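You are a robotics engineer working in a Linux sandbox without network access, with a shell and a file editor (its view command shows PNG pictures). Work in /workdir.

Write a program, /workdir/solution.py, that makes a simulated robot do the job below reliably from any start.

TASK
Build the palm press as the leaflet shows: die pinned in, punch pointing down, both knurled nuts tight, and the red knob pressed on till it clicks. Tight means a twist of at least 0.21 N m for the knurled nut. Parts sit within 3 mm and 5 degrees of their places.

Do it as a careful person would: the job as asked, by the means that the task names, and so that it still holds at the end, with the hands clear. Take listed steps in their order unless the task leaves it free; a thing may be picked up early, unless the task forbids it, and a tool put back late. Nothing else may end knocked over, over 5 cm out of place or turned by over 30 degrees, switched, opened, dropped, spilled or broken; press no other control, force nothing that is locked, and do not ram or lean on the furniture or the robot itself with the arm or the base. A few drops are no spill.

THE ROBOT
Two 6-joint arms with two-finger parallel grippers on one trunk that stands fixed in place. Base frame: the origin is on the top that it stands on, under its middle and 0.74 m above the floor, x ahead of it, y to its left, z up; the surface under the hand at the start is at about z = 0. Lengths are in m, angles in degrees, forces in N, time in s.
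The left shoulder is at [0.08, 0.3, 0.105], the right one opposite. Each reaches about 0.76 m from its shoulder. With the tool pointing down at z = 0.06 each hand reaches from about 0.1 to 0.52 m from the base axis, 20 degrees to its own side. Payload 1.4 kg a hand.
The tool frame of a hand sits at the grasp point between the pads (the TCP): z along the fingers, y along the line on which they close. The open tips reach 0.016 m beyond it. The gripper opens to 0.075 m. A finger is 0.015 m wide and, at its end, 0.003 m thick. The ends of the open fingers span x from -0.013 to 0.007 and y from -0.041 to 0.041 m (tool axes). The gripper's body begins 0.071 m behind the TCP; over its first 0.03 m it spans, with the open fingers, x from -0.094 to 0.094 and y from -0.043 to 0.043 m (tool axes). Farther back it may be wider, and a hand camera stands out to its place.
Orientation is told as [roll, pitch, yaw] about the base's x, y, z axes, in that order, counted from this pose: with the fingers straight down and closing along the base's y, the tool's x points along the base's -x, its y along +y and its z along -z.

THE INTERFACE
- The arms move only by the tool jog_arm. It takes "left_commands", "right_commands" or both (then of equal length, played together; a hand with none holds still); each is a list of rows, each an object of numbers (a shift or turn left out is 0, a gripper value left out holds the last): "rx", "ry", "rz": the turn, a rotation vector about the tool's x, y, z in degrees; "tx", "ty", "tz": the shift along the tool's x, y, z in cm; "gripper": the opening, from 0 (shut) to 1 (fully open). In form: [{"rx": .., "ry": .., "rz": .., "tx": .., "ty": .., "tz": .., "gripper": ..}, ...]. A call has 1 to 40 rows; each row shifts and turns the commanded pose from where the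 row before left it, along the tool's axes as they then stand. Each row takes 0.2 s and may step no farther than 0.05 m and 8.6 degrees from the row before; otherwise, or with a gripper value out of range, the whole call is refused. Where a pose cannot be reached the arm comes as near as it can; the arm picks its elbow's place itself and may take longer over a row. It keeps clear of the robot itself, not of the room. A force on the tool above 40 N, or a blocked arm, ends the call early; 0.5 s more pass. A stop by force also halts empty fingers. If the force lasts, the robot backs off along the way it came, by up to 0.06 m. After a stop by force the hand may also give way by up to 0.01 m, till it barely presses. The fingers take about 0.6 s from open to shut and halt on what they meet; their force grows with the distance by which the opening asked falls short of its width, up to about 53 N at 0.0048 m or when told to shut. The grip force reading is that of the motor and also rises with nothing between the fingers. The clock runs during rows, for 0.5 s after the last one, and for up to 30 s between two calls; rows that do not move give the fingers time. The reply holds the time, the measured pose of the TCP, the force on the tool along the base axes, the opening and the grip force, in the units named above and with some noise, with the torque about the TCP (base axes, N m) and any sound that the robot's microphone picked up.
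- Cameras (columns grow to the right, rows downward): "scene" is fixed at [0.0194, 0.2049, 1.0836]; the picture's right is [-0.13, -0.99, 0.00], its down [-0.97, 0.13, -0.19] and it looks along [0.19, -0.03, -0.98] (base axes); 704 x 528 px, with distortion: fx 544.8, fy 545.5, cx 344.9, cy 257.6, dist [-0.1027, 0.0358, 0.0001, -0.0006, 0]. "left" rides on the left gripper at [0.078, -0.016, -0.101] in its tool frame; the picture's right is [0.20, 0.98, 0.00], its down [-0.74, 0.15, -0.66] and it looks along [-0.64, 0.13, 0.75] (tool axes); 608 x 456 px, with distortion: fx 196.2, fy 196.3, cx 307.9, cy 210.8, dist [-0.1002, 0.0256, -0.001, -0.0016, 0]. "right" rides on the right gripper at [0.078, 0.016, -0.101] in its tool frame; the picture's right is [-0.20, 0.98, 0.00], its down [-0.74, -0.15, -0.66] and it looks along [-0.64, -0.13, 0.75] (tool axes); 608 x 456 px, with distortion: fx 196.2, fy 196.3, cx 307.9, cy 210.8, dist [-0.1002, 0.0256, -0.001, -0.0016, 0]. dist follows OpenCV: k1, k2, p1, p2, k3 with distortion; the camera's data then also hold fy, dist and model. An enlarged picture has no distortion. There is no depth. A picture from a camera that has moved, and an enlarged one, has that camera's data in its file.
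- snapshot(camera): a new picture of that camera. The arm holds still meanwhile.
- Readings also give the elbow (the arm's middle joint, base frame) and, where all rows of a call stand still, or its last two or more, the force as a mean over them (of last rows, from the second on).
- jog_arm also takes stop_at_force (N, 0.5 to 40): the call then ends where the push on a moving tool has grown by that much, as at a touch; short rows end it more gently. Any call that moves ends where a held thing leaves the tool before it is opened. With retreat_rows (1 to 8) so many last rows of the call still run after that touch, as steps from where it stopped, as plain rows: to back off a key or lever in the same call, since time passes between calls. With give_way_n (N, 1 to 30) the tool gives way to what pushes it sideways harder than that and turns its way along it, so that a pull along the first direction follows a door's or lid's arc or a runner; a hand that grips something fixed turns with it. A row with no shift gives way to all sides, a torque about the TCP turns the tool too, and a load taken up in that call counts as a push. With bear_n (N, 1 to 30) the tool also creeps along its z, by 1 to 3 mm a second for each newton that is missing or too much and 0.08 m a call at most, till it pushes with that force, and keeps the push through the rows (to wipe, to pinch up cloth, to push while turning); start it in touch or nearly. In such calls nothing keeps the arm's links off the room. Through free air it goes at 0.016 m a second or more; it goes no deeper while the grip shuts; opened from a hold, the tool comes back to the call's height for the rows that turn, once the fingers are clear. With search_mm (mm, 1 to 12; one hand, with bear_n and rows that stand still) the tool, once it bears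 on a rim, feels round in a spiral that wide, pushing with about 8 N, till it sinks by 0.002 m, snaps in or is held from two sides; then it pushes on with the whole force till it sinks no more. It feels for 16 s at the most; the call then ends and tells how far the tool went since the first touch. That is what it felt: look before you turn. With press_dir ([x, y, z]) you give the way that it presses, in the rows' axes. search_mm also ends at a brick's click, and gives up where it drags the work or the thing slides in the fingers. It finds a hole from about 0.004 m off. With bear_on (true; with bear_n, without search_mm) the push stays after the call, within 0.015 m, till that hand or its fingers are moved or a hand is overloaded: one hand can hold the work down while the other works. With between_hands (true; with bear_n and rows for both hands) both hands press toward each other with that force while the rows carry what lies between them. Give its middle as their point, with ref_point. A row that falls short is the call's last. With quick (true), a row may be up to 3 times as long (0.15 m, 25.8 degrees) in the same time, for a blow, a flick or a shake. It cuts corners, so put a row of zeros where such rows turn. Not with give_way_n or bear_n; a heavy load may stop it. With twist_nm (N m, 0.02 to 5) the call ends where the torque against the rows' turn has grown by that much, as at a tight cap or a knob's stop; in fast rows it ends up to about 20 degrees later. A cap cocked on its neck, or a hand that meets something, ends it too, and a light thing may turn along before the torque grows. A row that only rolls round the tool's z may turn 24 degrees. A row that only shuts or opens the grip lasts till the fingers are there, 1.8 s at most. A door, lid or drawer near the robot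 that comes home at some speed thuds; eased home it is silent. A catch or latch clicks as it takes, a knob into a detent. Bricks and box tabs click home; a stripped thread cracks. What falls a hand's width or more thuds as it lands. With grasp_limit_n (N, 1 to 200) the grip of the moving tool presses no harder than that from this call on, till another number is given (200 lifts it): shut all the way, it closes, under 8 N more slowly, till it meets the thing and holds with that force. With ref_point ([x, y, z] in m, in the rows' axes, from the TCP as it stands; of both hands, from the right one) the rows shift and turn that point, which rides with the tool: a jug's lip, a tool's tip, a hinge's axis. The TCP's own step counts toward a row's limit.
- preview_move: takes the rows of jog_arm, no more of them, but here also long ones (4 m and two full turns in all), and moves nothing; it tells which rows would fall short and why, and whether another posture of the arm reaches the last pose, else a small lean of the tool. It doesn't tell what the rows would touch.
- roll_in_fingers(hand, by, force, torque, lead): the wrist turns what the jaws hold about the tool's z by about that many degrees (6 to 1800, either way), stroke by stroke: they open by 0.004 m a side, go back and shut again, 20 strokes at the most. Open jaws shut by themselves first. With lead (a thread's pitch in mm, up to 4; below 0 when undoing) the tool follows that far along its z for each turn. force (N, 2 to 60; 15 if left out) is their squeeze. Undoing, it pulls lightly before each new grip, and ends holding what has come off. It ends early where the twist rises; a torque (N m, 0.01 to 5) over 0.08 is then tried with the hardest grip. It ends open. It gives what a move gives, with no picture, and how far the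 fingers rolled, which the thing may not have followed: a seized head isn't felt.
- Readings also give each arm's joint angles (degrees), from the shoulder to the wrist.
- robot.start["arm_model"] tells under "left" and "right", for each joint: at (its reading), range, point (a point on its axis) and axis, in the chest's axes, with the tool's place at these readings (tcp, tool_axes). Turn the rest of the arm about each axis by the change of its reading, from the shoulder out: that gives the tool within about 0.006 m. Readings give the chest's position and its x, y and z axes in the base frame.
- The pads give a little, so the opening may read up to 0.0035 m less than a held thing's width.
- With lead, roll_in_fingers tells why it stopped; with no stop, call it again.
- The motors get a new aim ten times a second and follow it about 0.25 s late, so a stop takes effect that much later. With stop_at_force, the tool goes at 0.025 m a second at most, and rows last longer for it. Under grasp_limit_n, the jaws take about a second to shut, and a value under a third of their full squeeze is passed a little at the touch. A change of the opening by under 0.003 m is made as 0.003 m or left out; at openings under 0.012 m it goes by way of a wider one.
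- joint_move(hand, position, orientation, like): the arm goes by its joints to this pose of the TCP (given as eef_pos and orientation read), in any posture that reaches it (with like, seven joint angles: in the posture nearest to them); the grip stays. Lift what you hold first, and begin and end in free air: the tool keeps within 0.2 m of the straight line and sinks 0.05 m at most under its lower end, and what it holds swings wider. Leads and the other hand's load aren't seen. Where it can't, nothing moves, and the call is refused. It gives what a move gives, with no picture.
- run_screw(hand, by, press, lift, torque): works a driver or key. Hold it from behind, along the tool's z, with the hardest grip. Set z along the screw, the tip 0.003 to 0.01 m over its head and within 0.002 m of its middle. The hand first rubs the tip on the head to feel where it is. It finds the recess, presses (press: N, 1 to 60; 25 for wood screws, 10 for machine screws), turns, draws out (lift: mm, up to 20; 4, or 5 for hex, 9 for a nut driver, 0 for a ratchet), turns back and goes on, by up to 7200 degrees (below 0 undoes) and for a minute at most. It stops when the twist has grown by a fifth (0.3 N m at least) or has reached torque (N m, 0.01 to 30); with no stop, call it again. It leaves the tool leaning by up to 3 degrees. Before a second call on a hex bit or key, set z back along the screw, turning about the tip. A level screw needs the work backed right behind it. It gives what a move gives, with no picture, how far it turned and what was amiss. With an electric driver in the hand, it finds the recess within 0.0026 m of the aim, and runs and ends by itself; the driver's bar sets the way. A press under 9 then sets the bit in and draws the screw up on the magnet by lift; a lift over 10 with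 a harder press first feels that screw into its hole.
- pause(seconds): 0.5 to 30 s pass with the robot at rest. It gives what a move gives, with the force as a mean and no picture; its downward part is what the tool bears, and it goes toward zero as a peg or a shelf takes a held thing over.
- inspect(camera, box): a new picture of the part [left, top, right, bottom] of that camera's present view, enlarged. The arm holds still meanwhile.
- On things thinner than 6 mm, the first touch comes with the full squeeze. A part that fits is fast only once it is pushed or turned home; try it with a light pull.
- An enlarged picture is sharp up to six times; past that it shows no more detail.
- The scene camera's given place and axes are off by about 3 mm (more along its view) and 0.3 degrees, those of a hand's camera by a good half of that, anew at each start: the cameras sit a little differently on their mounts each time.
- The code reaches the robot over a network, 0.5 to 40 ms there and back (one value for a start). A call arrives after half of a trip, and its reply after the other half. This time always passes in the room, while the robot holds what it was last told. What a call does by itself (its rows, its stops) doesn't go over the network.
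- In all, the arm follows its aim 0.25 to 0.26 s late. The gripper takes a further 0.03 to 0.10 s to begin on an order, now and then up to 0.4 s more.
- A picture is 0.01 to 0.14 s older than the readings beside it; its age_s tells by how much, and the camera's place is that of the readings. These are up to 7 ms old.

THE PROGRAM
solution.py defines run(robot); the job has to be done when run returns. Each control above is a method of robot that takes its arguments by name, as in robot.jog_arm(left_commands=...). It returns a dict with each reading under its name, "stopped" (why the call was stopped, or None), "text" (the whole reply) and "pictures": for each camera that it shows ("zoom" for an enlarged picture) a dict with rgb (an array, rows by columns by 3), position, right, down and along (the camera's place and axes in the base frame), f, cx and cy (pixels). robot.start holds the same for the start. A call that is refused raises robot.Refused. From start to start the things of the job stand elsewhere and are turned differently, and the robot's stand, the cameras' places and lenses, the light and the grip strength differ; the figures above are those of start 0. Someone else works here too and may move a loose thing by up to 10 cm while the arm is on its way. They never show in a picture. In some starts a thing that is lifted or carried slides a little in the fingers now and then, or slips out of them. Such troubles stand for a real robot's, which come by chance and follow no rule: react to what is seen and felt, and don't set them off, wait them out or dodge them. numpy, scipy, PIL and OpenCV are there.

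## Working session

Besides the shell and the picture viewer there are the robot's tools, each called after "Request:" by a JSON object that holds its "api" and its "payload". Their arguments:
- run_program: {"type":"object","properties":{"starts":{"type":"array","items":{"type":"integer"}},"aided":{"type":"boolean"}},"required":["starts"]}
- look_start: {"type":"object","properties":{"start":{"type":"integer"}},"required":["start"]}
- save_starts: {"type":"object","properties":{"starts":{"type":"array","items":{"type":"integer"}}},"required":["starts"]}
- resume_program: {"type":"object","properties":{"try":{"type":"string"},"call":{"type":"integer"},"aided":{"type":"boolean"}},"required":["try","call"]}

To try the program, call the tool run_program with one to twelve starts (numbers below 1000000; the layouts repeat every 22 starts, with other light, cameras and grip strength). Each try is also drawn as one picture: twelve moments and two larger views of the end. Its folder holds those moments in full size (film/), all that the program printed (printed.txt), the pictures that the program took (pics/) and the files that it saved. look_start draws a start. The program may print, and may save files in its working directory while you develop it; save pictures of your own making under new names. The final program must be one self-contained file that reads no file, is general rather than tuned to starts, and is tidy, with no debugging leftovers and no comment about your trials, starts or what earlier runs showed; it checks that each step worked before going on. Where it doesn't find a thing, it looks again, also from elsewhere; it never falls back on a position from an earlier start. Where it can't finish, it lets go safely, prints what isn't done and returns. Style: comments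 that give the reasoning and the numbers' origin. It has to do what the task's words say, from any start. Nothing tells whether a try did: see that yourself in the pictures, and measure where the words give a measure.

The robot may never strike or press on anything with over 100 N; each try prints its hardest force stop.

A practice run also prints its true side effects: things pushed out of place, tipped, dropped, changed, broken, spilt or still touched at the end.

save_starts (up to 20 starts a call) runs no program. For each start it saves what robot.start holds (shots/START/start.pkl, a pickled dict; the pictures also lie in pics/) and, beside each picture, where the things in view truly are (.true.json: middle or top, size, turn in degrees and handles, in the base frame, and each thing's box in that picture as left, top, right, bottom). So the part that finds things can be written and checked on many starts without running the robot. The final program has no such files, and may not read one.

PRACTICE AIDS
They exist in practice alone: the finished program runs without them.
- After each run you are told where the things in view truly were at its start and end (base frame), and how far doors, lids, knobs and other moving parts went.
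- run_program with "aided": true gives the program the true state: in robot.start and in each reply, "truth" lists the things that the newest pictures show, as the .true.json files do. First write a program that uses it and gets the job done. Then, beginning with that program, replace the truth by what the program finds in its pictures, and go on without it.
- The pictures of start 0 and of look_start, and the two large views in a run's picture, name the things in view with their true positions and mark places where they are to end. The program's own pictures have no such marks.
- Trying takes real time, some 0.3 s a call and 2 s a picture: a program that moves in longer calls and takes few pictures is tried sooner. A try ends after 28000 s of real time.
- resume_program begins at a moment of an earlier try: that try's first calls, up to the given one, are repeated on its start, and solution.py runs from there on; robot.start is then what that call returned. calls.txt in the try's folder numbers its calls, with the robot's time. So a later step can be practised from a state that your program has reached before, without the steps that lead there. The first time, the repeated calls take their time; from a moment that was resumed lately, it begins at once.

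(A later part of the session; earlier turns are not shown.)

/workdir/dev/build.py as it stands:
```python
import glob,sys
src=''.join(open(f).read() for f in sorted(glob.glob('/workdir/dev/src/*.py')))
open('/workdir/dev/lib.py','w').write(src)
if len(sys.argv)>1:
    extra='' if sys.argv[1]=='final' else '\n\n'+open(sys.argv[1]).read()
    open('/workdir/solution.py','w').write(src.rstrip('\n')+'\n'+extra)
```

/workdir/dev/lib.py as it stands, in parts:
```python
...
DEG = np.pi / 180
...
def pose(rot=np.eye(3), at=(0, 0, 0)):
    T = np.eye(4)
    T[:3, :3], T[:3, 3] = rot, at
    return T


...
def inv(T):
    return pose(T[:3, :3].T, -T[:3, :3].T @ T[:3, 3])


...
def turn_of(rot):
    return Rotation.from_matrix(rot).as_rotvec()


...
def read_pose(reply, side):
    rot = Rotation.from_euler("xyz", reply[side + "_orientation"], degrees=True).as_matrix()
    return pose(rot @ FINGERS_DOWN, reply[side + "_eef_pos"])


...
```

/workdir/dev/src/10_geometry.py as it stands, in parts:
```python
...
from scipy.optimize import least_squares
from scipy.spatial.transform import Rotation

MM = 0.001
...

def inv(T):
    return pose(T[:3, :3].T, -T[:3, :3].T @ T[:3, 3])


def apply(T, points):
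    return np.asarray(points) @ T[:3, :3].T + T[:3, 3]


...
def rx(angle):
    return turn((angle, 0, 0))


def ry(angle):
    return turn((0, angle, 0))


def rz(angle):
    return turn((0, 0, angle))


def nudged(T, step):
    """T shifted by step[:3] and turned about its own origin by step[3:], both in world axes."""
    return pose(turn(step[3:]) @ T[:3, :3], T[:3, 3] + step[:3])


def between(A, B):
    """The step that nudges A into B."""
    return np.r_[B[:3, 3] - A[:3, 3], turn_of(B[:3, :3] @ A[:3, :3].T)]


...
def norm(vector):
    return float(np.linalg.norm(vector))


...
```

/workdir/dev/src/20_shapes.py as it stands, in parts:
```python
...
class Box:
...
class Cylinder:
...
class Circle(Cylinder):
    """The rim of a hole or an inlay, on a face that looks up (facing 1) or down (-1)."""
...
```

View /workdir/start0/pics/000_scene.png

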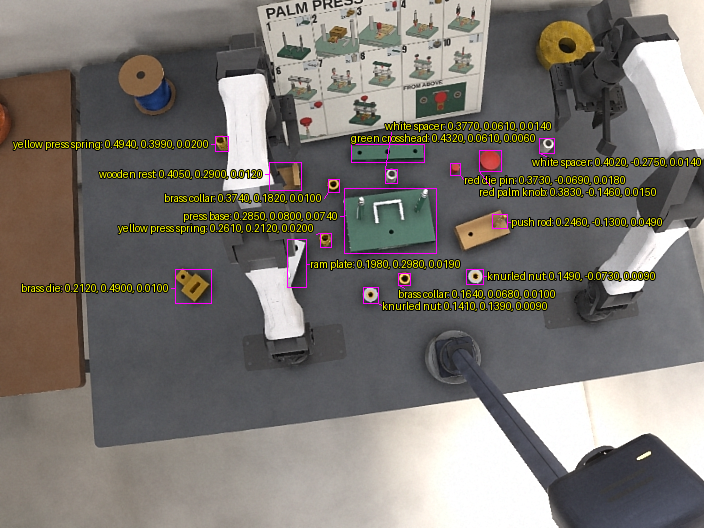

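```bash
cd /workdir; python3 -c "
import json
d=json.load(open('shots/0/pics/000_scene.true.json'))
print(json.dumps(d)[:3500])
"; ls shots/0/pics; cat dev/dims2.py; cat dev/t_settle.py; cat dev/mont.py
```

```text
{"time_s": 0.0, "things": [{"name": "brass die", "centre": [0.212, 0.49, 0.01], "size": [0.044, 0.068, 0.02], "yaw": 134.0, "tilt": 0, "foot_top_z": [0.0, 0.02], "box": [175, 269, 211, 303]}, {"name": "red die pin", "centre": [0.373, -0.069, 0.018], "size": [0.016, 0.016, 0.035], "yaw": -87.0, "tilt": 0, "foot_top_z": [0.0, 0.035], "box": [450, 163, 460, 175]}, {"name": "ram plate", "centre": [0.198, 0.298, 0.019], "size": [0.15, 0.032, 0.038], "yaw": 155.0, "tilt": 0, "foot_top_z": [0.0, 0.038], "box": [287, 239, 306, 287]}, {"name": "green crosshead", "centre": [0.432, 0.061, 0.006], "size": [0.15, 0.03, 0.012], "yaw": -96.0, "tilt": 0, "foot_top_z": [0.0, 0.012], "box": [351, 144, 424, 162]}, {"name": "push rod", "centre": [0.246, -0.13, 0.049], "size": [0.01, 0.01, 0.085], "yaw": -77.0, "tilt": 0, "foot_top_z": [0.006, 0.091], "box": [492, 214, 507, 228]}, {"name": "brass collar", "centre": [0.164, 0.068, 0.01], "size": [0.022, 0.021, 0.02], "yaw": 163.0, "tilt": 0, "foot_top_z": [0.0, 0.02], "box": [398, 273, 410, 285]}, {"name": "yellow press spring", "centre": [0.494, 0.399, 0.02], "size": [0.021, 0.02, 0.04], "yaw": -162.0, "tilt": 0, "foot_top_z": [0.0, 0.04], "box": [215, 136, 228, 151]}, {"name": "white spacer", "centre": [0.402, -0.275, 0.014], "size": [0.022, 0.021, 0.028], "yaw": -38.0, "tilt": 0, "foot_top_z": [0.0, 0.028], "box": [539, 138, 554, 153]}, {"name": "brass collar", "centre": [0.374, 0.182, 0.01], "size": [0.022, 0.021, 0.02], "yaw": -120.0, "tilt": 0, "foot_top_z": [0.0, 0.02], "box": [328, 179, 339, 192]}, {"name": "yellow press spring",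 "centre": [0.261, 0.212, 0.02], "size": [0.021, 0.02, 0.04], "yaw": -46.0, "tilt": 0, "foot_top_z": [0.0, 0.04], "box": [320, 233, 331, 247]}, {"name": "white spacer", "centre": [0.377, 0.061, 0.014], "size": [0.022, 0.021, 0.028], "yaw": 76.0, "tilt": 0, "foot_top_z": [0.0, 0.028], "box": [385, 169, 397, 183]}, {"name": "red palm knob", "centre": [0.383, -0.146, 0.015], "size": [0.042, 0.042, 0.03], "yaw": 59.0, "tilt": 0, "foot_top_z": [0.0, 0.03], "box": [479, 150, 501, 171]}, {"name": "knurled nut", "centre": [0.141, 0.139, 0.009], "size": [0.029, 0.028, 0.018], "yaw": 172.0, "tilt": 0, "foot_top_z": [0.0, 0.018], "box": [363, 287, 378, 303]}, {"name": "knurled nut", "centre": [0.149, -0.073, 0.009], "size": [0.029, 0.028, 0.018], "yaw": 158.0, "tilt": 0, "foot_top_z": [0.0, 0.018], "box": [466, 269, 483, 284]}, {"name": "wooden rest", "centre": [0.405, 0.29, 0.012], "size": [0.084, 0.048, 0.024], "yaw": -90.0, "tilt": 0, "foot_top_z": [0.0, 0.024], "box": [269, 162, 301, 190]}, {"name": "press base", "centre": [0.285, 0.08, 0.074], "size": [0.17, 0.11, 0.148], "yaw": -90.0, "tilt": 0, "foot_top_z": [0.0, 0.148], "box": [344, 188, 436, 253]}]}
000_left.json
000_left.png
000_left.true.json
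000_right.json
000_right.png
000_right.true.json
000_scene.json
000_scene.png
000_scene.true.json
import sys;sys.path.insert(0,'/workdir/dev')
from cal4 import *
X=pickle.load(open('/workdir/dev/x0.pkl','rb'))
LG=pickle.load(open('/workdir/runs/008_start0/log.pkl','rb'))[:8]+pickle.load(open('/workdir/runs/009_start0/log.pkl','rb'))
def ring(d,h,b): return [Cyl(0,0,d,(0,h)),Hole(0,0,b,h)]
MK=dict(
 collar=(ring,dict(d=21.5,h=20,b=14),0),spacer=(ring,dict(d=21.5,h=28,b=14),0),spring=(ring,dict(d=20,h=39,b=13),0),
 nut=(lambda d,h,z,c,b,hd:[Cyl(0,0,d,(z,h)),Hole(0,0,c,h),Hole(0,0,b,h-.7),Cyl(0,0,hd,(0,z))],dict(d=28,h=18,z=7,c=15,b=8.5,hd=15),0),
 pin=(lambda d,h,z,s:[Cyl(0,0,d,(z,h)),Cyl(0,0,s,(0,z))],dict(d=16,h=35,z=15,s=8),0),
 knob=(lambda d,h,z:[Cyl(0,0,d,(z,h))],dict(d=42,h=26,z=16),0),
 die=(lambda x0,w,tw,tt,hx,hd,sx,sy,sc,h,x1,x2:[Box((x0,x1),(-w,w),(0,h)),Box((x2,x0),(-tw,tw),(0,tt)),Hole(hx,0,hd,tt),Box((sc-sx,sc+sx),(-sy,sy),(h-.01,h))],dict(x0=-2,w=22,tw=12,tt=6,hx=-22,hd=9,sx=4.5,sy=13,sc=16,h=20,x1=34,x2=-34),134+90),
 ram=(lambda l,w,z0,z1,hd,hy,bd,bz,bb:[Box((-w,w),(-l,l),(z0,z1)),Hole(0,hy,hd,z1),Hole(0,-hy,hd,z1),Cyl(0,0,bd,(z1,bz)),Hole(0,0,bb,bz)],dict(l=75,w=16,z0=20,z1=32,hd=13.5,hy=58,bd=18,bz=38,bb=12),155+90),
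 cross=(lambda l,w,h,hd,hy,cd:[Box((-w,w),(-l,l),(0,h)),Hole(0,hy,hd,h),Hole(0,-hy,hd,h),Hole(0,0,cd,h)],dict(l=75,w=15,h=12,hd=9,hy=58,cd=11),-6),
 rod=(lambda d,z,t,h:[Cyl(0,0,d,(22,z)),Cyl(0,0,t,(z,h))],dict(d=10,z=79,t=8,h=91),0),
 post=(lambda d,z,t,h,tt:[Cyl(0,0,d,(22,z)),Cyl(0,0,t,(z,h-1)),Hole(0,0,tt,h)],dict(d=12,z=126,t=8,h=148,tt=6),0))
ims=[]
for name in (sys.argv[1:] or MK):
    make,par,yaw=MK[name];views=[]
    for e in LG:
        if not e['name'].startswith(name):continue
        pic=Pic(e['r']['pictures']['zoom']);q,M=split(e['side'],e['arm'],pic.T);pic.T=camtrue(e['side'],X[e['side']],q,M)
        T0=pose(Rz(np.radians(yaw)),[e['c'][0],e['c'][1],0]);m=make(**par)
        T,s,_,_=fit(m,T0,pic,[.003]*3+[.01,.01,.03],(24,16,12,8,5,5,3))
        views.append([pic,T,T0])
    for it in range(3):
      for v in views:
        # keep the depth of the true place
        C=v[0].T[:3,3];c=np.array([0,0,np.mean(make(**par)[0].z) if hasattr(make(**par)[0],'z') else .01]);a,b=apply(v[1],c)-C,apply(v[2],c)-C
        if name in('collar','spacer','spring','nut','pin','knob','rod','post'): v[1]=pose(v[2][:3,:3],C+a*np.linalg.norm(b)/np.linalg.norm(a)-v[2][:3,:3]@c)
      fixed={'die':('w',),'ram':('l',),'cross':('l',)}.get(name,())
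      par=fit_dims(make,par,views,[k for k in par if k not in fixed],[.0002]*3+[.002,.002,.02] if not fixed else [.003]*3+[.02]*3,iters=(8,5,4) if it==0 else (4,3),verbose=False)
    print(name,{k:round(float(v),2) for k,v in par.items()},[((v[1]-v[2])[:3,3]*1000).round(1) for v in views])
    ims+=[draw(v[0],[(make(**par),v[1])])[::-1,::-1].copy() for v in views[-1:]]
mont(ims,'/workdir/view/a.png',4,500)
import pickle,time
class TA:
    def __init__(s,robot,side):
        s.robot,s.side=robot,side;s.r=robot.start;s.cmd=read_pose(s.r,side);s.lag=np.array([[.3,.55,.45,.6,.45,.4]]*2)*DEG*[[-1],[1]]
    def q(s): return inverse(s.side,read_pose(s.r,s.side))[0]
    def send(s,T,hold=0,**kw):
        d=between(s.cmd,T);n=int(max(1,np.ceil(norm(d[:3])/.03),np.ceil(norm(d[3:])/(7*DEG))));rows=[];R=s.cmd[:3,:3]
        for i in range(n):
            t=R.T@d[:3]/n*100;r=R.T@d[3:]/n/DEG;rows.append(dict(zip(('tx','ty','tz','rx','ry','rz'),map(float,np.r_[t,r]))));R=turn(d[3:]/n)@R
        s.r=s.robot.jog_arm(**{s.side+'_commands':rows+[{'tx':0.}]*hold},**kw);s.cmd=T
    def step(s,T,mode):
        goal=inverse(s.side,T)[0];q=s.q();qc=inverse(s.side,s.cmd)[0];e=goal-q
        if mode=='A': s.send(nudged(s.cmd,between(read_pose(s.r,s.side),T)));return
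        mv=abs(e)>.05*DEG;k=(e>0).astype(int);lag=s.lag[k,np.arange(6)]
        if mode=='B': new=np.where(mv,goal+lag*.8,qc)
        if mode in'BC':
            new=np.where(mv,goal+lag*(.8 if mode=='B' else .6),qc)
            push=mv&((qc-q)*np.sign(e)>abs(lag)*.6)
            new=np.where(push,qc+e,new)
        s.send(forward(s.side,new)[0][0])
def run(robot):
    np.set_printoptions(precision=1,suppress=True,linewidth=200)
    a=TA(robot,'right');rng=np.random.default_rng(0)
    for mode in 'ABC':
        E=[];D=[]
        for k in range(8):
            p=np.array([rng.uniform(.3,.38),rng.uniform(-.3,-.15),rng.uniform(.16,.18)]);T=hand(p,rng.uniform(-.3,.9),rng.uniform(15,25)*DEG)
            a.send(raised(T,.03));a.send(T);e=[]
            for i in range(7):
                e.append(between(T,read_pose(a.r,'right')));a.step(T,mode)
            E.append(e);d=[]
            for i in range(6):
                T=raised(T,-.004);a.step(T,mode);d.append(between(T,read_pose(a.r,'right')))
            D.append(d)
        E=np.array(E);D=np.array(D)
        print(mode,'xy',np.sqrt((E[...,:2]**2).sum(2).mean(0))*1000,'z',np.sqrt((E[...,2]**2).mean(0))*1000,'rot',np.sqrt((E[...,3:]**2).sum(2).mean(0))/DEG)
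        print('  descend xy',np.sqrt((D[...,:2]**2).sum(2).mean(0))*1000,'z',D[...,2].mean(0)*1000,'rot',np.sqrt((D[...,3:]**2).sum(2).mean(0))/DEG)
    T0=read_pose(a.r,'right');d=[]
    for i in range(8):
        a.send(a.cmd);d.append(between(T0,read_pose(a.r,'right'))[:3]*1000)
    print('idle',np.array(d).T)
    # press the table with shut fingers
    robot.jog_arm(right_commands=[{'gripper':0}]*3)
    for tilt in(0,20):
        T=hand([.30,-.40,.04],-.3,tilt*DEG);a.send(raised(T,.05));a.send(T)
        for z in np.arange(.03,-.031,-.006):
            T[2,3]=z;a.send(T,hold=2);d=between(T,read_pose(a.r,'right'));print('%.0f'%(z*1000),d[:3]*1000,d[3:]/DEG,a.r['right_mean force'],a.r['stopped'])
            if a.r['stopped']:break
        a.send(raised(T,.08))
    T=hand([.30,-.40,.05],-.3,0);a.send(T);a.send(raised(T,-.06),stop_at_force=6);print([l for l in a.r['text'].split('\n') if not l.startswith(('left','chest'))]);
    a.cmd=read_pose(a.r,'right');a.send(a.cmd,hold=2);print(between(a.cmd,read_pose(a.r,'right'))*1000,a.r['right_mean force']);a.send(T);print(between(T,read_pose(a.r,'right'))*1000)
import cv2,numpy as np,sys
def mont(paths,out,cols=3,w=None,label=True):
    ims=[cv2.imread(p) if isinstance(p,str) else p for p in paths]
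    if w: ims=[cv2.resize(im,(w,int(im.shape[0]*w/im.shape[1])),interpolation=cv2.INTER_AREA if w<im.shape[1] else cv2.INTER_CUBIC) for im in ims]
    H=max(i.shape[0] for i in ims);W=max(i.shape[1] for i in ims)
    rows=(len(ims)+cols-1)//cols
    o=np.zeros((rows*H,cols*W,3),np.uint8)
    for k,im in enumerate(ims):
        im=im.copy()
        if label and isinstance(paths[k],str): cv2.putText(im,paths[k].split('/')[-1][:-4],(4,14),0,0.5,(255,0,255),1)
        o[k//cols*H:k//cols*H+im.shape[0],k%cols*W:k%cols*W+im.shape[1]]=im
    cv2.imwrite(out,o)
if __name__=='__main__':
    mont(sys.argv[4:],sys.argv[1],int(sys.argv[2]),int(sys.argv[3]) or None)
```

```bash
cd /workdir; for r in runs/00[3-9]* runs/010*; do echo $r; ls $r | tr '\n' ' '; echo; ls $r/pics 2>/dev/null | grep png | tr '\n' ' ' | cut -c1-400; echo; done
```

```text
runs/003_start0
calls.txt film film.png pics printed.txt solution.py 
000_left.png 000_right.png 000_scene.png 001_zoom.png 002_zoom.png 003_zoom.png 004_zoom.png 005_zoom.png 006_zoom.png 007_zoom.png 008_zoom.png 009_zoom.png 010_zoom.png 011_zoom.png 012_zoom.png 013_zoom.png 

runs/004_start0
calls.txt film film.png pics printed.txt solution.py 
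000_left.png 000_right.png 000_scene.png 035_left.png 036_zoom.png 

runs/005_start0
calls.txt film film.png log.pkl pics printed.txt solution.py 
000_left.png 000_right.png 000_scene.png 005_zoom.png 007_zoom.png 013_zoom.png 014_left.png 016_right.png 017_zoom.png 

runs/006_start0
calls.txt film film.png log.pkl pics printed.txt solution.py 
000_left.png 000_right.png 000_scene.png 005_zoom.png 007_zoom.png 010_zoom.png 012_zoom.png 019_zoom.png 024_zoom.png 029_zoom.png 034_zoom.png 038_zoom.png 043_zoom.png 048_zoom.png 053_zoom.png 058_zoom.png 062_zoom.png 067_zoom.png 072_zoom.png 077_zoom.png 082_zoom.png 087_zoom.png 091_zoom.png 097_zoom.png 102_zoom.png 107_zoom.png 112_zoom.png 116_zoom.png 121_zoom.png 126_zoom.png 130_zoom

runs/007_start0
calls.txt film film.png fr.pkl pics printed.txt solution.py 
000_left.png 000_right.png 000_scene.png 

runs/008_start0
calls.txt film film.png log.pkl pics printed.txt solution.py 
000_left.png 000_right.png 000_scene.png 003_zoom.png 006_zoom.png 008_zoom.png 013_zoom.png 015_zoom.png 020_zoom.png 023_zoom.png 025_zoom.png 030_zoom.png 

runs/009_start0
calls.txt film film.png log.pkl pics printed.txt solution.py 
000_left.png 000_right.png 000_scene.png 006_zoom.png 008_zoom.png 011_zoom.png 015_zoom.png 018_zoom.png 020_zoom.png 025_zoom.png 031_zoom.png 034_zoom.png 036_zoom.png 041_zoom.png 043_zoom.png 046_zoom.png 051_zoom.png 057_zoom.png 059_zoom.png 064_zoom.png 066_zoom.png 071_zoom.png 075_zoom.png 078_zoom.png 

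runs/010_start0
calls.txt film film.png pics printed.txt solution.py 
000_left.png 000_right.png 000_scene.png 
```

View /workdir/runs/003_start0/pics/001_zoom.png

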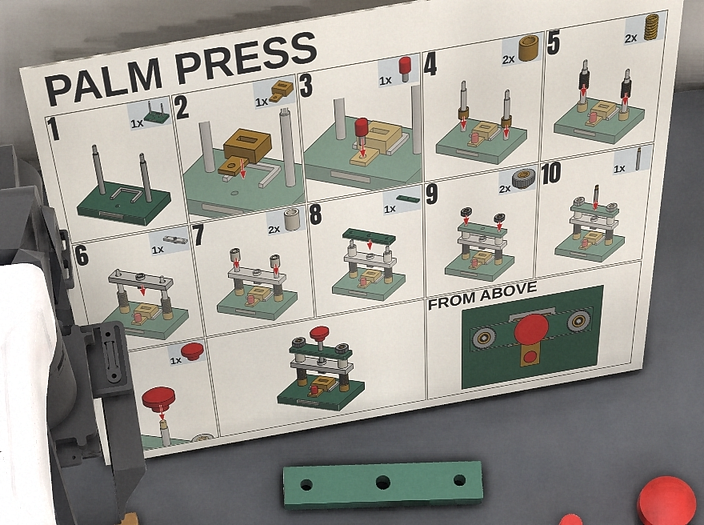

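```bash
cd /workdir; python3 dev/mont.py view/a.png 4 400 runs/009_start0/pics/0{06,11,18,25,34,41,46,57,64,71,75,78}_zoom.png
```

```text
(no output)
```

View /workdir/view/a.png

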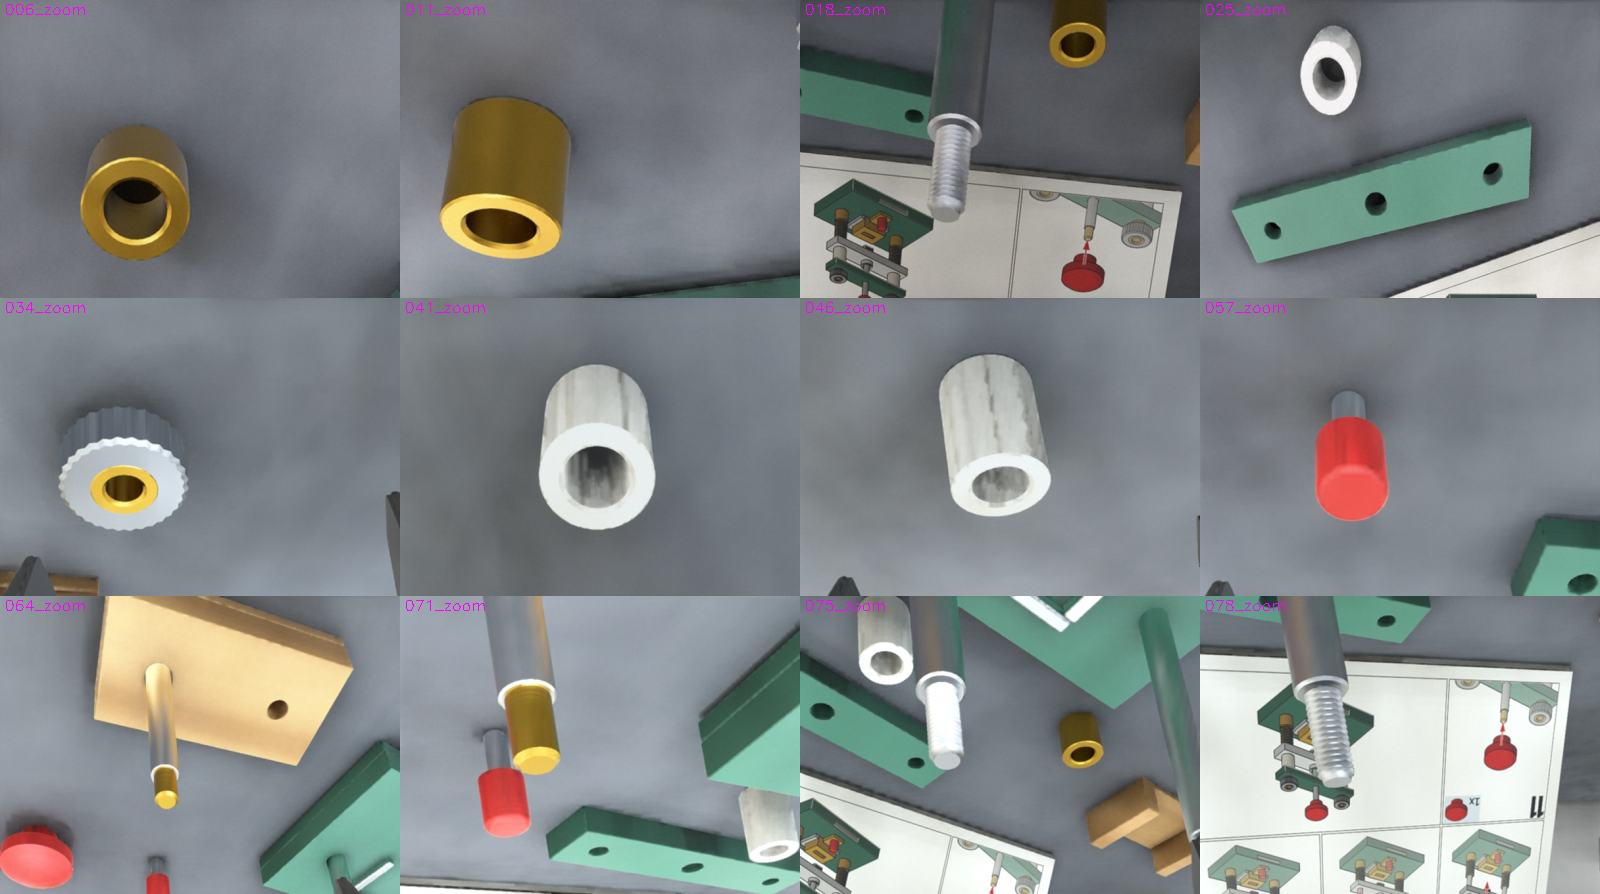

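```bash
cd /workdir; python3 - <<'E'
import json,pickle,numpy as np
np.set_printoptions(precision=4,suppress=True,linewidth=200)
for k in range(0,24):
    th={}
    for c in('scene','left','right'):
        for t in json.load(open(f'shots/{k}/pics/000_{c}.true.json'))['things']: th[(t['name'],tuple(t['centre']))]=t
    s=pickle.load(open(f'shots/{k}/start.pkl','rb'))
    o=[f"{t['name'][:8]} {t['centre']} {t['size']} {t['yaw']}" for t in th.values() if any(w in t['name'] for w in('leaf','block'))]
    print(k,len(th),np.round(s['pictures']['scene']['position'],2),np.round(s['pictures']['scene']['f']),' | '.join(o))
print({t['name'] for t in th.values()})
import sys;sys.path.insert(0,'dev')
from lib import *
for k in range(4):
    s=pickle.load(open(f'shots/{k}/start.pkl','rb'))
    for side in('left','right'):
        d=s['pictures'][side];C=pose(np.array([d['right'],d['down'],d['along']]).T,d['position']);M=inv(read_pose(s,side))@C
        print(k,side,M[:3,3]*1000,turn_of(M[:3,:3])/DEG,d['f'],d['cx'],d['cy'],d['rgb'].shape)
print(d['right'],d['position'])
E
```

```text
0 16 [0.02 0.2  1.08] 545.0 
1 16 [-0.26  0.53  1.22] 652.0 pin bloc [0.201, -0.192, 0.011] [0.1, 0.05, 0.022] -122.0
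2 16 [-0.07 -0.16  1.41] 652.0 
3 16 [-0.03  0.53  0.89] 483.0 pin bloc [0.301, -0.196, 0.011] [0.1, 0.05, 0.022] -120.0
4 16 [-0.21  0.53  0.72] 612.0 pin bloc [0.305, -0.295, 0.011] [0.1, 0.05, 0.022] -68.0 | leaflet [0.572, -0.166, 0.133] [0.42, 0.193, 0.265] -91.0
5 16 [-0.12  0.48  0.85] 561.0 pin bloc [0.234, -0.186, 0.011] [0.1, 0.05, 0.022] -102.0
6 16 [-0.5   0.82  0.96] 652.0 
7 16 [-0.15  0.36  0.97] 570.0 
8 16 [-0.56  1.39  0.63] 652.0 pin bloc [0.255, -0.202, 0.011] [0.1, 0.05, 0.022] -64.0 | leaflet [0.556, 0.157, 0.133] [0.42, 0.193, 0.265] -89.0
9 16 [-0.34  0.72  1.16] 652.0 pin bloc [0.209, -0.168, 0.011] [0.1, 0.05, 0.022] -90.0
10 16 [-0.23  0.59  1.21] 652.0 pin bloc [0.236, -0.284, 0.011] [0.1, 0.05, 0.022] -107.0
11 16 [-0.27  0.64  1.15] 652.0 pin bloc [0.162, -0.194, 0.011] [0.1, 0.05, 0.022] -87.0
12 16 [-0.16  0.44  0.85] 554.0 pin bloc [0.212, -0.299, 0.011] [0.1, 0.05, 0.022] -108.0
13 16 [-0.1   0.43  0.89] 652.0 pin bloc [0.229, -0.225, 0.011] [0.1, 0.05, 0.022] -102.0
14 16 [-0.12 -0.43  0.86] 581.0 pin bloc [0.225, -0.184, 0.011] [0.1, 0.05, 0.022] -55.0
15 16 [-0.19 -0.33  0.97] 610.0 
16 16 [-0.26  0.64  1.13] 652.0 pin bloc [0.269, -0.303, 0.011] [0.1, 0.05, 0.022] -57.0
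17 16 [ 0.02 -0.08  1.12] 599.0 leaflet [0.551, 0.166, 0.133] [0.42, 0.193, 0.265] -86.0 | pin bloc [0.242, -0.155, 0.011] [0.1, 0.05, 0.022] -106.0
18 16 [0.02 0.32 1.03] 620.0 
19 16 [-0.24  0.5   0.71] 652.0 pin bloc [0.33, -0.324, 0.011] [0.1, 0.05, 0.022] -87.0
20 16 [ 0.   -0.17  1.1 ] 652.0 
21 16 [-0.15 -0.13  1.1 ] 466.0 
22 16 [-0.3  -0.45  0.7 ] 533.0 
23 16 [-0.09 -0.    0.63] 380.0 pin bloc [0.201, -0.192, 0.011] [0.1, 0.05, 0.022] -122.0
{'wooden rest', 'white spacer', 'red die pin', 'red palm knob', 'knurled nut', 'pin block', 'ram plate', 'push rod', 'yellow press spring', 'brass die', 'green crosshead', 'brass collar'}
0 left [  78.1811  -16.0047 -101.4398] [-34.3774 -27.8907  74.7658] 196.2 307.9 210.8 (456, 608, 3)
0 right [  77.9009   16.7503 -100.9531] [-29.5386 -36.2398  96.8578] 196.2 307.9 210.8 (456, 608, 3)
1 left [  78.2147  -15.7354 -100.8791] [-34.361  -28.126   74.7481] 196.2 307.9 210.8 (456, 608, 3)
1 right [  77.4781   16.7183 -101.1861] [-29.5594 -36.3236  96.8489] 196.2 307.9 210.8 (456, 608, 3)
2 left [  78.3606  -16.1079 -101.7019] [-34.2794 -27.9845  74.7439] 196.2 307.9 210.8 (456, 608, 3)
2 right [  78.3269   16.4581 -101.2839] [-29.4726 -36.1794  96.8174] 196.2 307.9 210.8 (456, 608, 3)
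3 left [  78.0832  -16.6298 -101.6595] [-34.3796 -28.0062  74.5584] 196.2 307.9 210.8 (456, 608, 3)
3 right [  78.1747   16.4983 -101.1272] [-29.5773 -36.2513  96.7171] 196.2 307.9 210.8 (456, 608, 3)
[0.2048 0.9788 0.0041] [ 0.3201 -0.2795  0.2289]
```

```bash
cd /workdir; python3 dev/mont.py view/a.png 3 600 shots/{1,5,8,10,13,17}/pics/000_scene.png; cat dev/grip.py | head -40
```

```text
import sys;sys.path.insert(0,'/workdir/dev')
from base import *;import cv2;from mont import mont
LG=pickle.load(open('/workdir/runs/006_start0/log.pkl','rb'))
ims=[]
for k,e in enumerate(LG[:4]):
    c=e['r']['pictures']['zoom'];p=np.array(e['arm']['left_eef_pos']);R=rpy2R(e['arm']['left_orientation'])
    im=c['rgb'][...,::-1].copy()
    ax=1 if k<2 else 0
    # rectify on the tool plane through the TCP
    u,v=np.meshgrid(np.arange(-120,120,1/3),np.arange(-190,40,1/3))
    P=np.zeros(u.shape+(3,));P[...,ax]=u/1000;P[...,2]=v/1000
    if k<2: P[...,0]=-0.02
    uv=proj(c,P@R.T+p).astype(np.float32)
    o=cv2.remap(im,uv[...,0],uv[...,1],1);o=(255*(o/255)**.6).astype(np.uint8)
    for a in range(-120,120,20): cv2.line(o,((a+120)*3,0),((a+120)*3,690),(255,200,0) if a else (0,0,255),1);cv2.putText(o,str(a),((a+120)*3,685),0,.4,(0,0,255))
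    for a in range(-180,40,20): cv2.line(o,(0,(a+190)*3),(720,(a+190)*3),(255,200,0) if a else (0,0,255),1);cv2.putText(o,str(a),(0,(a+190)*3),0,.4,(0,0,255))
    ims.append(o)
mont(ims,'/workdir/view/a.png',2)
mont([e['r']['pictures']['zoom']['rgb'][...,::-1] for e in LG[4:12]+LG[20:24]],'/workdir/view/b.png',4,480)
```

View /workdir/view/a.png

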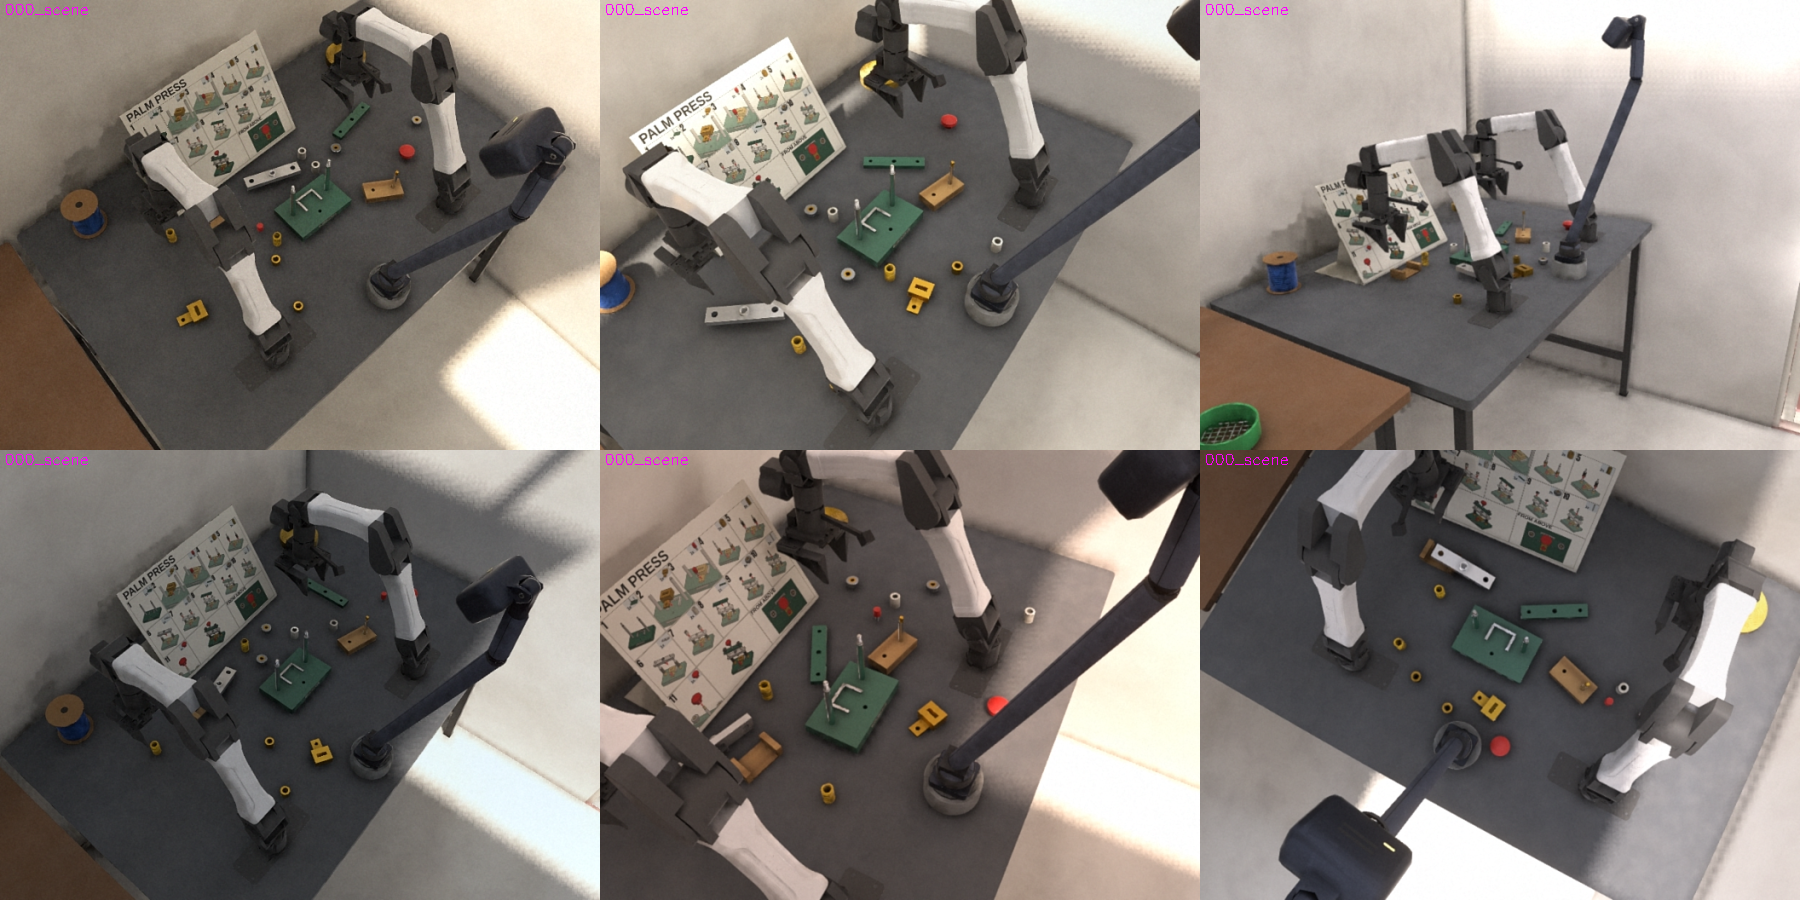

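```bash
cd /workdir/dev; python3 - <<'E'
s=open('src/10_geometry.py').read()
s=s.replace("from scipy.spatial.transform import Rotation","from scipy.spatial import ConvexHull\nfrom scipy.spatial.transform import Rotation")
s=s.replace('''def inv(T):''','''def spin(angle):
    return pose(rz(angle))


def inv(T):''')
open('src/10_geometry.py','w').write(s)
s=open('src/20_shapes.py').read().rstrip('\n')+'\n'
s+='''

class Wedge:
    """A convex piece of the hand; it hides things, but its edges are not used."""

    def __init__(self, corners):
        self.corners, self.paint, self.edges = np.array(corners, float) * MM, None, False
        planes = np.unique(ConvexHull(self.corners).equations.round(9), axis=0)
        self.normals, self.offsets = planes[:, :3], planes[:, 3]

    def hides(self, eye, points):
        rate = (points - eye) @ self.normals.T
        rate[np.abs(rate) < 1e-9] = 1e-9
        cut = -(self.normals @ eye + self.offsets) / rate
        enter, leave = np.where(rate < 0, cut, 0).max(1), np.where(rate > 0, cut, 1).min(1)
        return enter < leave


def surface_points(solids, step=6 * MM):
    """Points spread over the solids' surfaces, for tests of clearance."""
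    found = []
    for solid in solids:
        if isinstance(solid, Circle):
            continue
        points = [solid.corners]
        for triangle in solid.corners[ConvexHull(solid.corners).simplices]:
            n = int(max(norm(triangle[k] - triangle[k - 1]) for k in range(3)) / step * 2) + 1
            shares = [(i, j, n - i - j) for i in range(n + 1) for j in range(n + 1 - i)]
            points.append(np.array(shares) / n @ triangle)
        points = np.vstack(points)
        first = np.unique(np.round(points / step), axis=0, return_index=True)[1]
        found.append(points[np.union1d(first, np.arange(len(solid.corners)))])
    return np.vstack(found)
'''
open('src/20_shapes.py','w').write(s)
E
cat > src/25_things.py <<'E'


# ---------------------------------------------------------------- the things of the job
# Sizes were measured in enlarged pictures. A part's frame lies in the middle of its underside,
# as it sits in the finished press; the press's x points away from the robot.

class Kind:
    """A sort of thing.

    grips: (pinch point, closing axis, width); rests: the other ways in which it can lie on the
    table, as turns from upright; alike: the turns that leave it looking and working the same.
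    """

    def __init__(self, name, solids, count=1, grips=(), rests=(), alike=(), round_=False):
        self.name, self.solids, self.count, self.round = name, solids, count, round_
        self.grips = [(np.array(point) * MM, np.eye(3)[axis], width * MM)
                      for point, axis, width in grips]
        self.corners = np.vstack([solid.corners for solid in solids])
        self.middle = (self.corners.min(0) + self.corners.max(0)) / 2
        self.radius = np.linalg.norm(self.corners - self.middle, axis=1).max()
        self.rests = [self.resting(rot) for rot in (np.eye(3), *rests)]
        self.alike = [pose(rot, self.middle - rot @ self.middle) for rot in (np.eye(3), *alike)]
        self.skin = surface_points(solids) if grips else None

    def resting(self, rot):
        """The pose on the table with this turn, its middle over the origin."""
        return pose(rot, [*-(rot @ self.middle)[:2], -(self.corners @ rot[2]).min()])


HALF_TURN, OVER, TOPPLED = rz(np.pi), ry(np.pi), ry(np.pi / 2)
POST_X, POST_Y, PIN_X, PLATE_TOP, POST_TOP, STUD_TOP = 12, 58, -26, 22, 126, 148
POSTS = [(POST_X, POST_Y), (POST_X, -POST_Y)]


def ring(name, diameter, height, paint):
    return Kind(name, [Cylinder(diameter, (0, height), paint), Circle(13, height),
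                       Circle(13, 0, facing=-1)], count=2, round_=True,
                grips=[((0, 0, height / 2), 1, diameter)], rests=[TOPPLED], alike=[OVER])


BASE = Kind("press base", [
    Box((-55, 55), (-85, 85), (0, PLATE_TOP), "green"), Circle(8.5, PLATE_TOP, (PIN_X, 0)),
    Box((30.6, 36.7), (-28.7, 28.7), (PLATE_TOP, 27.3)),
    *(Box((-5.6, 30.6), side, (PLATE_TOP, 27.3)) for side in ((22.8, 28.7), (-28.7, -22.8))),
    *(solid for at in POSTS for solid in (
        Cylinder(12, (PLATE_TOP, POST_TOP), at=at), Cylinder(8, (POST_TOP, STUD_TOP - 1), at=at),
        Circle(6, STUD_TOP, at)))])
DIE = Kind("die", [
    Box((-18, 18), (-22, 22), (0, 19.7), "warm"), Box((-50, -18), (-12, 12), (0, 5.6), "warm"),
    Circle(9.2, 5.6, (-38, 0)), Circle(9.2, 0, (-38, 0), -1),
    Box((-4.2, 4.2), (-12.7, 12.7), (19.69, 19.7))],
    grips=[((0, 0, 13), 1, 44)], rests=[OVER, TOPPLED, rx(np.pi / 2), rx(-np.pi / 2)])
PIN = Kind("die pin", [Cylinder(16, (17, 35), "red"), Cylinder(8, (0, 17))], round_=True,
           grips=[((0, 0, 27), 1, 16)], rests=[OVER, ry(77 * DEG)])
COLLAR = ring("collar", 21.8, 20, "warm")
SPRING = ring("spring", 20.7, 40, "warm")
SPACER = ring("spacer", 21.9, 28, "pale")
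RAM = Kind("ram plate", [
    Box((-16, 16), (-75, 75), (18, 32), "pale"), Box((-4, 4), (-12.5, 12.5), (0, 18)),
    Cylinder(19, (32, 38), "pale"), Circle(11.8, 38),
    *(Circle(13.2, z, (0, y), facing) for y in (POST_Y, -POST_Y) for z, facing in ((32, 1), (18, -1)))],
    grips=[((0, 0, 25), 0, 32), ((0, 0, 19), 2, 38)], rests=[TOPPLED], alike=[HALF_TURN])
CROSSHEAD = Kind("crosshead", [
    Box((-15, 15), (-75, 75), (0, 12), "green"),
    *(Circle(bore, z, (0, y), facing) for y, bore in ((POST_Y, 9.1), (0, 11), (-POST_Y, 9.1))
      for z, facing in ((12, 1), (0, -1)))],
    grips=[((0, 0, 7), 0, 30)], rests=[TOPPLED], alike=[HALF_TURN, OVER, OVER @ HALF_TURN])
NUT = Kind("knurled nut", [
    Cylinder(28, (6, 18), "pale"), Circle(15.5, 18, paint="warm"), Circle(8.5, 17.5),
    Cylinder(16, (0, 6), "warm"), Circle(8.5, 0, facing=-1)], count=2, round_=True,
    grips=[((0, 0, 12), 1, 28)], rests=[OVER, TOPPLED])
ROD = Kind("push rod", [Cylinder(10, (0, 73)), Cylinder(8, (73, 84), "warm"), Circle(6, 85)],
           round_=True, grips=[((0, 0, 62), 1, 10)], rests=[TOPPLED])
KNOB = Kind("knob", [Cylinder(42, (17, 26), "red"), Cylinder(22, (0, 17), "red"),
                     Cylinder(24, (26, 30), "red", edges=False)], round_=True,
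            grips=[((0, 0, 21.5), 1, 42)], rests=[OVER])
BLOCK = Kind("pin block", [Box((-50, 50), (-25, 25), (0, 22), "warm")], alike=[HALF_TURN])
REST = Kind("wooden rest", [Box((-42, 42), (-24, 24), (0, 24), "warm")], alike=[HALF_TURN])
LEAFLET = Kind("leaflet", [Box((0, 3), (-210, 210), (0, 297), "pale")])
LEAFLET.rests = [LEAFLET.resting(ry(27 * DEG))]
SPOOL = Kind("spool", [Cylinder(92, (86, 90), "warm"), Cylinder(92, (0, 86), edges=False)], round_=True)
ROLL = Kind("roll", [Cylinder(124, (0, 25), "warm")], round_=True)
PARTS = [DIE, PIN, COLLAR, SPRING, RAM, SPACER, CROSSHEAD, NUT, ROD, KNOB]


class Thing:
    """One thing and where it is taken to be; `built` once it sits in the press."""

    def __init__(self, kind, T, score=1.0):
        self.kind, self.T, self.score, self.built = kind, T, score, False

    @property
    def middle(self):
        return apply(self.T, self.kind.middle)

    @property
    def corners(self):
        return apply(self.T, self.kind.corners)

    def distance(self, points):
        local = apply(inv(self.T), points)
        return np.min([solid.distance(local) for solid in self.kind.solids
                       if not isinstance(solid, Circle)], axis=0)
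E
cat > src/30_pictures.py <<'E'


# ---------------------------------------------------------------- measuring in pictures

class Picture:
    """A picture, its lens, and the camera's pose T (x to the right, y down, z along the view)."""

    def __init__(self, data):
        self.rgb = data["rgb"]
        self.size = np.array(self.rgb.shape[1::-1])
        u, _, v = np.linalg.svd(np.array([data["right"], data["down"], data["along"]]).T)
        self.T = self.read = pose(u @ v, data["position"])
        self.focal = np.array([data["f"], data.get("fy", data["f"])])
        self.centre = np.array([data["cx"], data["cy"]])
        self.dist = np.array(data["dist"][:4]) if "dist" in data else np.zeros(4)
        self.smooth = cv2.GaussianBlur(self.rgb.astype(np.float32), (0, 0), 1.0)
        self.hiders = []    # (solids, pose) of whatever is known to stand in the view

    @property
    def eye(self):
        return self.T[:3, 3]

    def project(self, points):
        local = apply(inv(self.T), points)
        x, y = (local[..., k] / np.maximum(local[..., 2], 1e-3) for k in (0, 1))
        k1, k2, p1, p2 = self.dist
        r2 = np.minimum(x * x + y * y, 9.0)
        k = 1 + k1 * r2 + k2 * r2 * r2
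        return np.stack([x * k + 2 * p1 * x * y + p2 * (r2 + 2 * x * x),
                         y * k + p1 * (r2 + 2 * y * y) + 2 * p2 * x * y], -1) * self.focal + self.centre

    def rays(self, pixels):
        flat = (np.reshape(pixels, (-1, 1, 2)) - self.centre) / self.focal
        flat = cv2.undistortPoints(flat, np.eye(3), self.dist)[:, 0]
        return np.c_[flat, np.ones(len(flat))] @ self.T[:3, :3].T

    def on_level(self, pixels, z):
        """Where the pixels' rays meet the level z; far away if they never do."""
        rays = self.rays(pixels)
        return self.eye + rays * (z - self.eye[2]) / np.minimum(rays[:, 2:], -1e-3)

    def shows(self, points, border=3):
        """Which points lie inside the frame and behind nothing known."""
        pixels = self.project(points)
        shown = ((pixels > border) & (pixels < self.size - 1 - border)).all(1)
        shown &= (points - self.eye) @ self.T[:3, 2] > 0.01
        for solids, T in self.hiders:
            shown &= ~hidden(solids, T, self.eye, points)
        return shown


def hidden(solids, T, eye, points):
    back = inv(T)
    eye, points = apply(back, eye), apply(back, points)
    return np.any([solid.hides(eye, points) for solid in solids], axis=0)


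def outline(solids, T, picture, spacing=4):
    """Points every few pixels along the edges in view, their pixels and their normals there."""
    eye = apply(inv(T), picture.eye)
    drawn = [solid.outline(eye, spacing * norm(eye - solid.corners.mean(0)) / picture.focal[0])
             for solid in solids if solid.edges]
    points = apply(T, np.vstack([p for p, _ in drawn]))
    along = np.vstack([t for _, t in drawn]) @ T[:3, :3].T
    shown = picture.shows(points) & ~hidden(solids, T, picture.eye, points)
    points, along = points[shown], along[shown]
    pixels = picture.project(points)
    run = picture.project(points + 0.1 * MM * along) - pixels
    run /= np.linalg.norm(run, axis=1, keepdims=True) + 1e-12
    return points, pixels, np.c_[-run[:, 1], run[:, 0]]


def find_edges(picture, pixels, normals, reach):
    """Along each normal: how far off the likeliest change of colour lies, and how sharp it is."""
    steps = np.arange(-reach - 1, reach + 1.01, 0.5)
    across = (pixels[:, None] + steps[:, None] * normals[:, None]).astype(np.float32)
    aside = (normals[:, None, ::-1] * [1, -1]).astype(np.float32)
    colour = sum(cv2.remap(picture.smooth, across + np.float32(k) * aside, None, cv2.INTER_CUBIC,
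                           borderMode=cv2.BORDER_REPLICATE) for k in (-1.5, 0, 1.5)) / 3
    slope, steps = np.linalg.norm(colour[:, 2:] - colour[:, :-2], axis=2), steps[1:-1]
    before, here, after = slope[:, :-2], slope[:, 1:-1], slope[:, 2:]
    nearness = np.exp(-0.5 * (steps[1:-1] / (0.7 * reach)) ** 2)
    merit = np.where((here >= before) & (here > after), np.sqrt(here) * nearness, 0)
    best = np.arange(len(merit)), merit.argmax(1)
    a, b, c = before[best], here[best], after[best]
    offset = steps[1:-1][best[1]] + 0.25 * (a - c) / np.minimum(a - 2 * b + c, -1e-6)
    return offset, np.where(merit[best] > 0, b, 0)


def spread(across, up, lean, yaw):
    """The covariance of a pose from its deviations in mm and degrees."""
    return np.diag(np.r_[np.array([across, across, up]) * MM, np.array([lean, lean, yaw]) * DEG] ** 2)


def fit(solids, T, pictures, covariance, reaches=(12, 8, 5, 3, 3, 2), about=(0, 0, 0)):
    """Move the solids till their edges lie on those of the pictures.

    The search narrows through `reaches` (pixels), and the pose is held to T by `covariance`,
    which counts from the point `about` of the solids' frame. Returns the pose, the share of
    edge points that agree within a pixel, and the new covariance.
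    """
    start, prior, agreement = T @ pose(at=about), np.linalg.inv(covariance), 0.0
    now, information = start, prior
    for reach in reaches:
        rows, offsets, sharpness = [], [], []
        for picture in pictures:
            points, pixels, normals = outline(solids, now @ pose(at=-np.array(about)), picture)
            if len(points):
                pull = np.stack([((picture.project(points + 1e-5 * axis) - pixels) * normals).sum(1)
                                 for axis in np.eye(3)], axis=1) / 1e-5
                rows.append(np.c_[pull, np.cross(points - now[:3, 3], pull)])
                offset, sharp = find_edges(picture, pixels, normals, reach)
                offsets.append(offset)
                sharpness.append(sharp)
        if sum(map(len, rows)) < 10:
            return T, 0.0, covariance
        J, offset, sharp = np.vstack(rows), np.concatenate(offsets), np.concatenate(sharpness)
        step, gone = np.zeros(6), between(start, now)
        for scale in np.array([0.6, 0.4, 0.25, 0.25]) * reach:
            # Faint and stray edges count less. Neighbouring points err alike, so each one is
            # taken as good to 2 pixels only.
            weight = np.clip((sharp - 1.5) / 5, 0, 1) / (1 + ((offset - J @ step) / scale) ** 2) ** 2 / 4
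            information = (J.T * weight) @ J + prior
            step = np.linalg.solve(information, (J.T * weight) @ offset - prior @ gone)
        now = nudged(now, step)
        agreement = np.mean((np.abs(offset - J @ step) < 1) & (sharp > 3))
    return now @ pose(at=-np.array(about)), agreement, np.linalg.inv(information)
E
python3 build.py; python3 -c "
import time;t=time.time()
import lib;print(time.time()-t,[(k.name,len(k.skin)) for k in lib.PARTS])"; python3 grip.py
```

```text
0.86106276512146 [('die', 261), ('die pin', 94), ('collar', 82), ('spring', 154), ('ram plate', 529), ('spacer', 114), ('crosshead', 311), ('knurled nut', 108), ('push rod', 169), ('knob', 222)]
```

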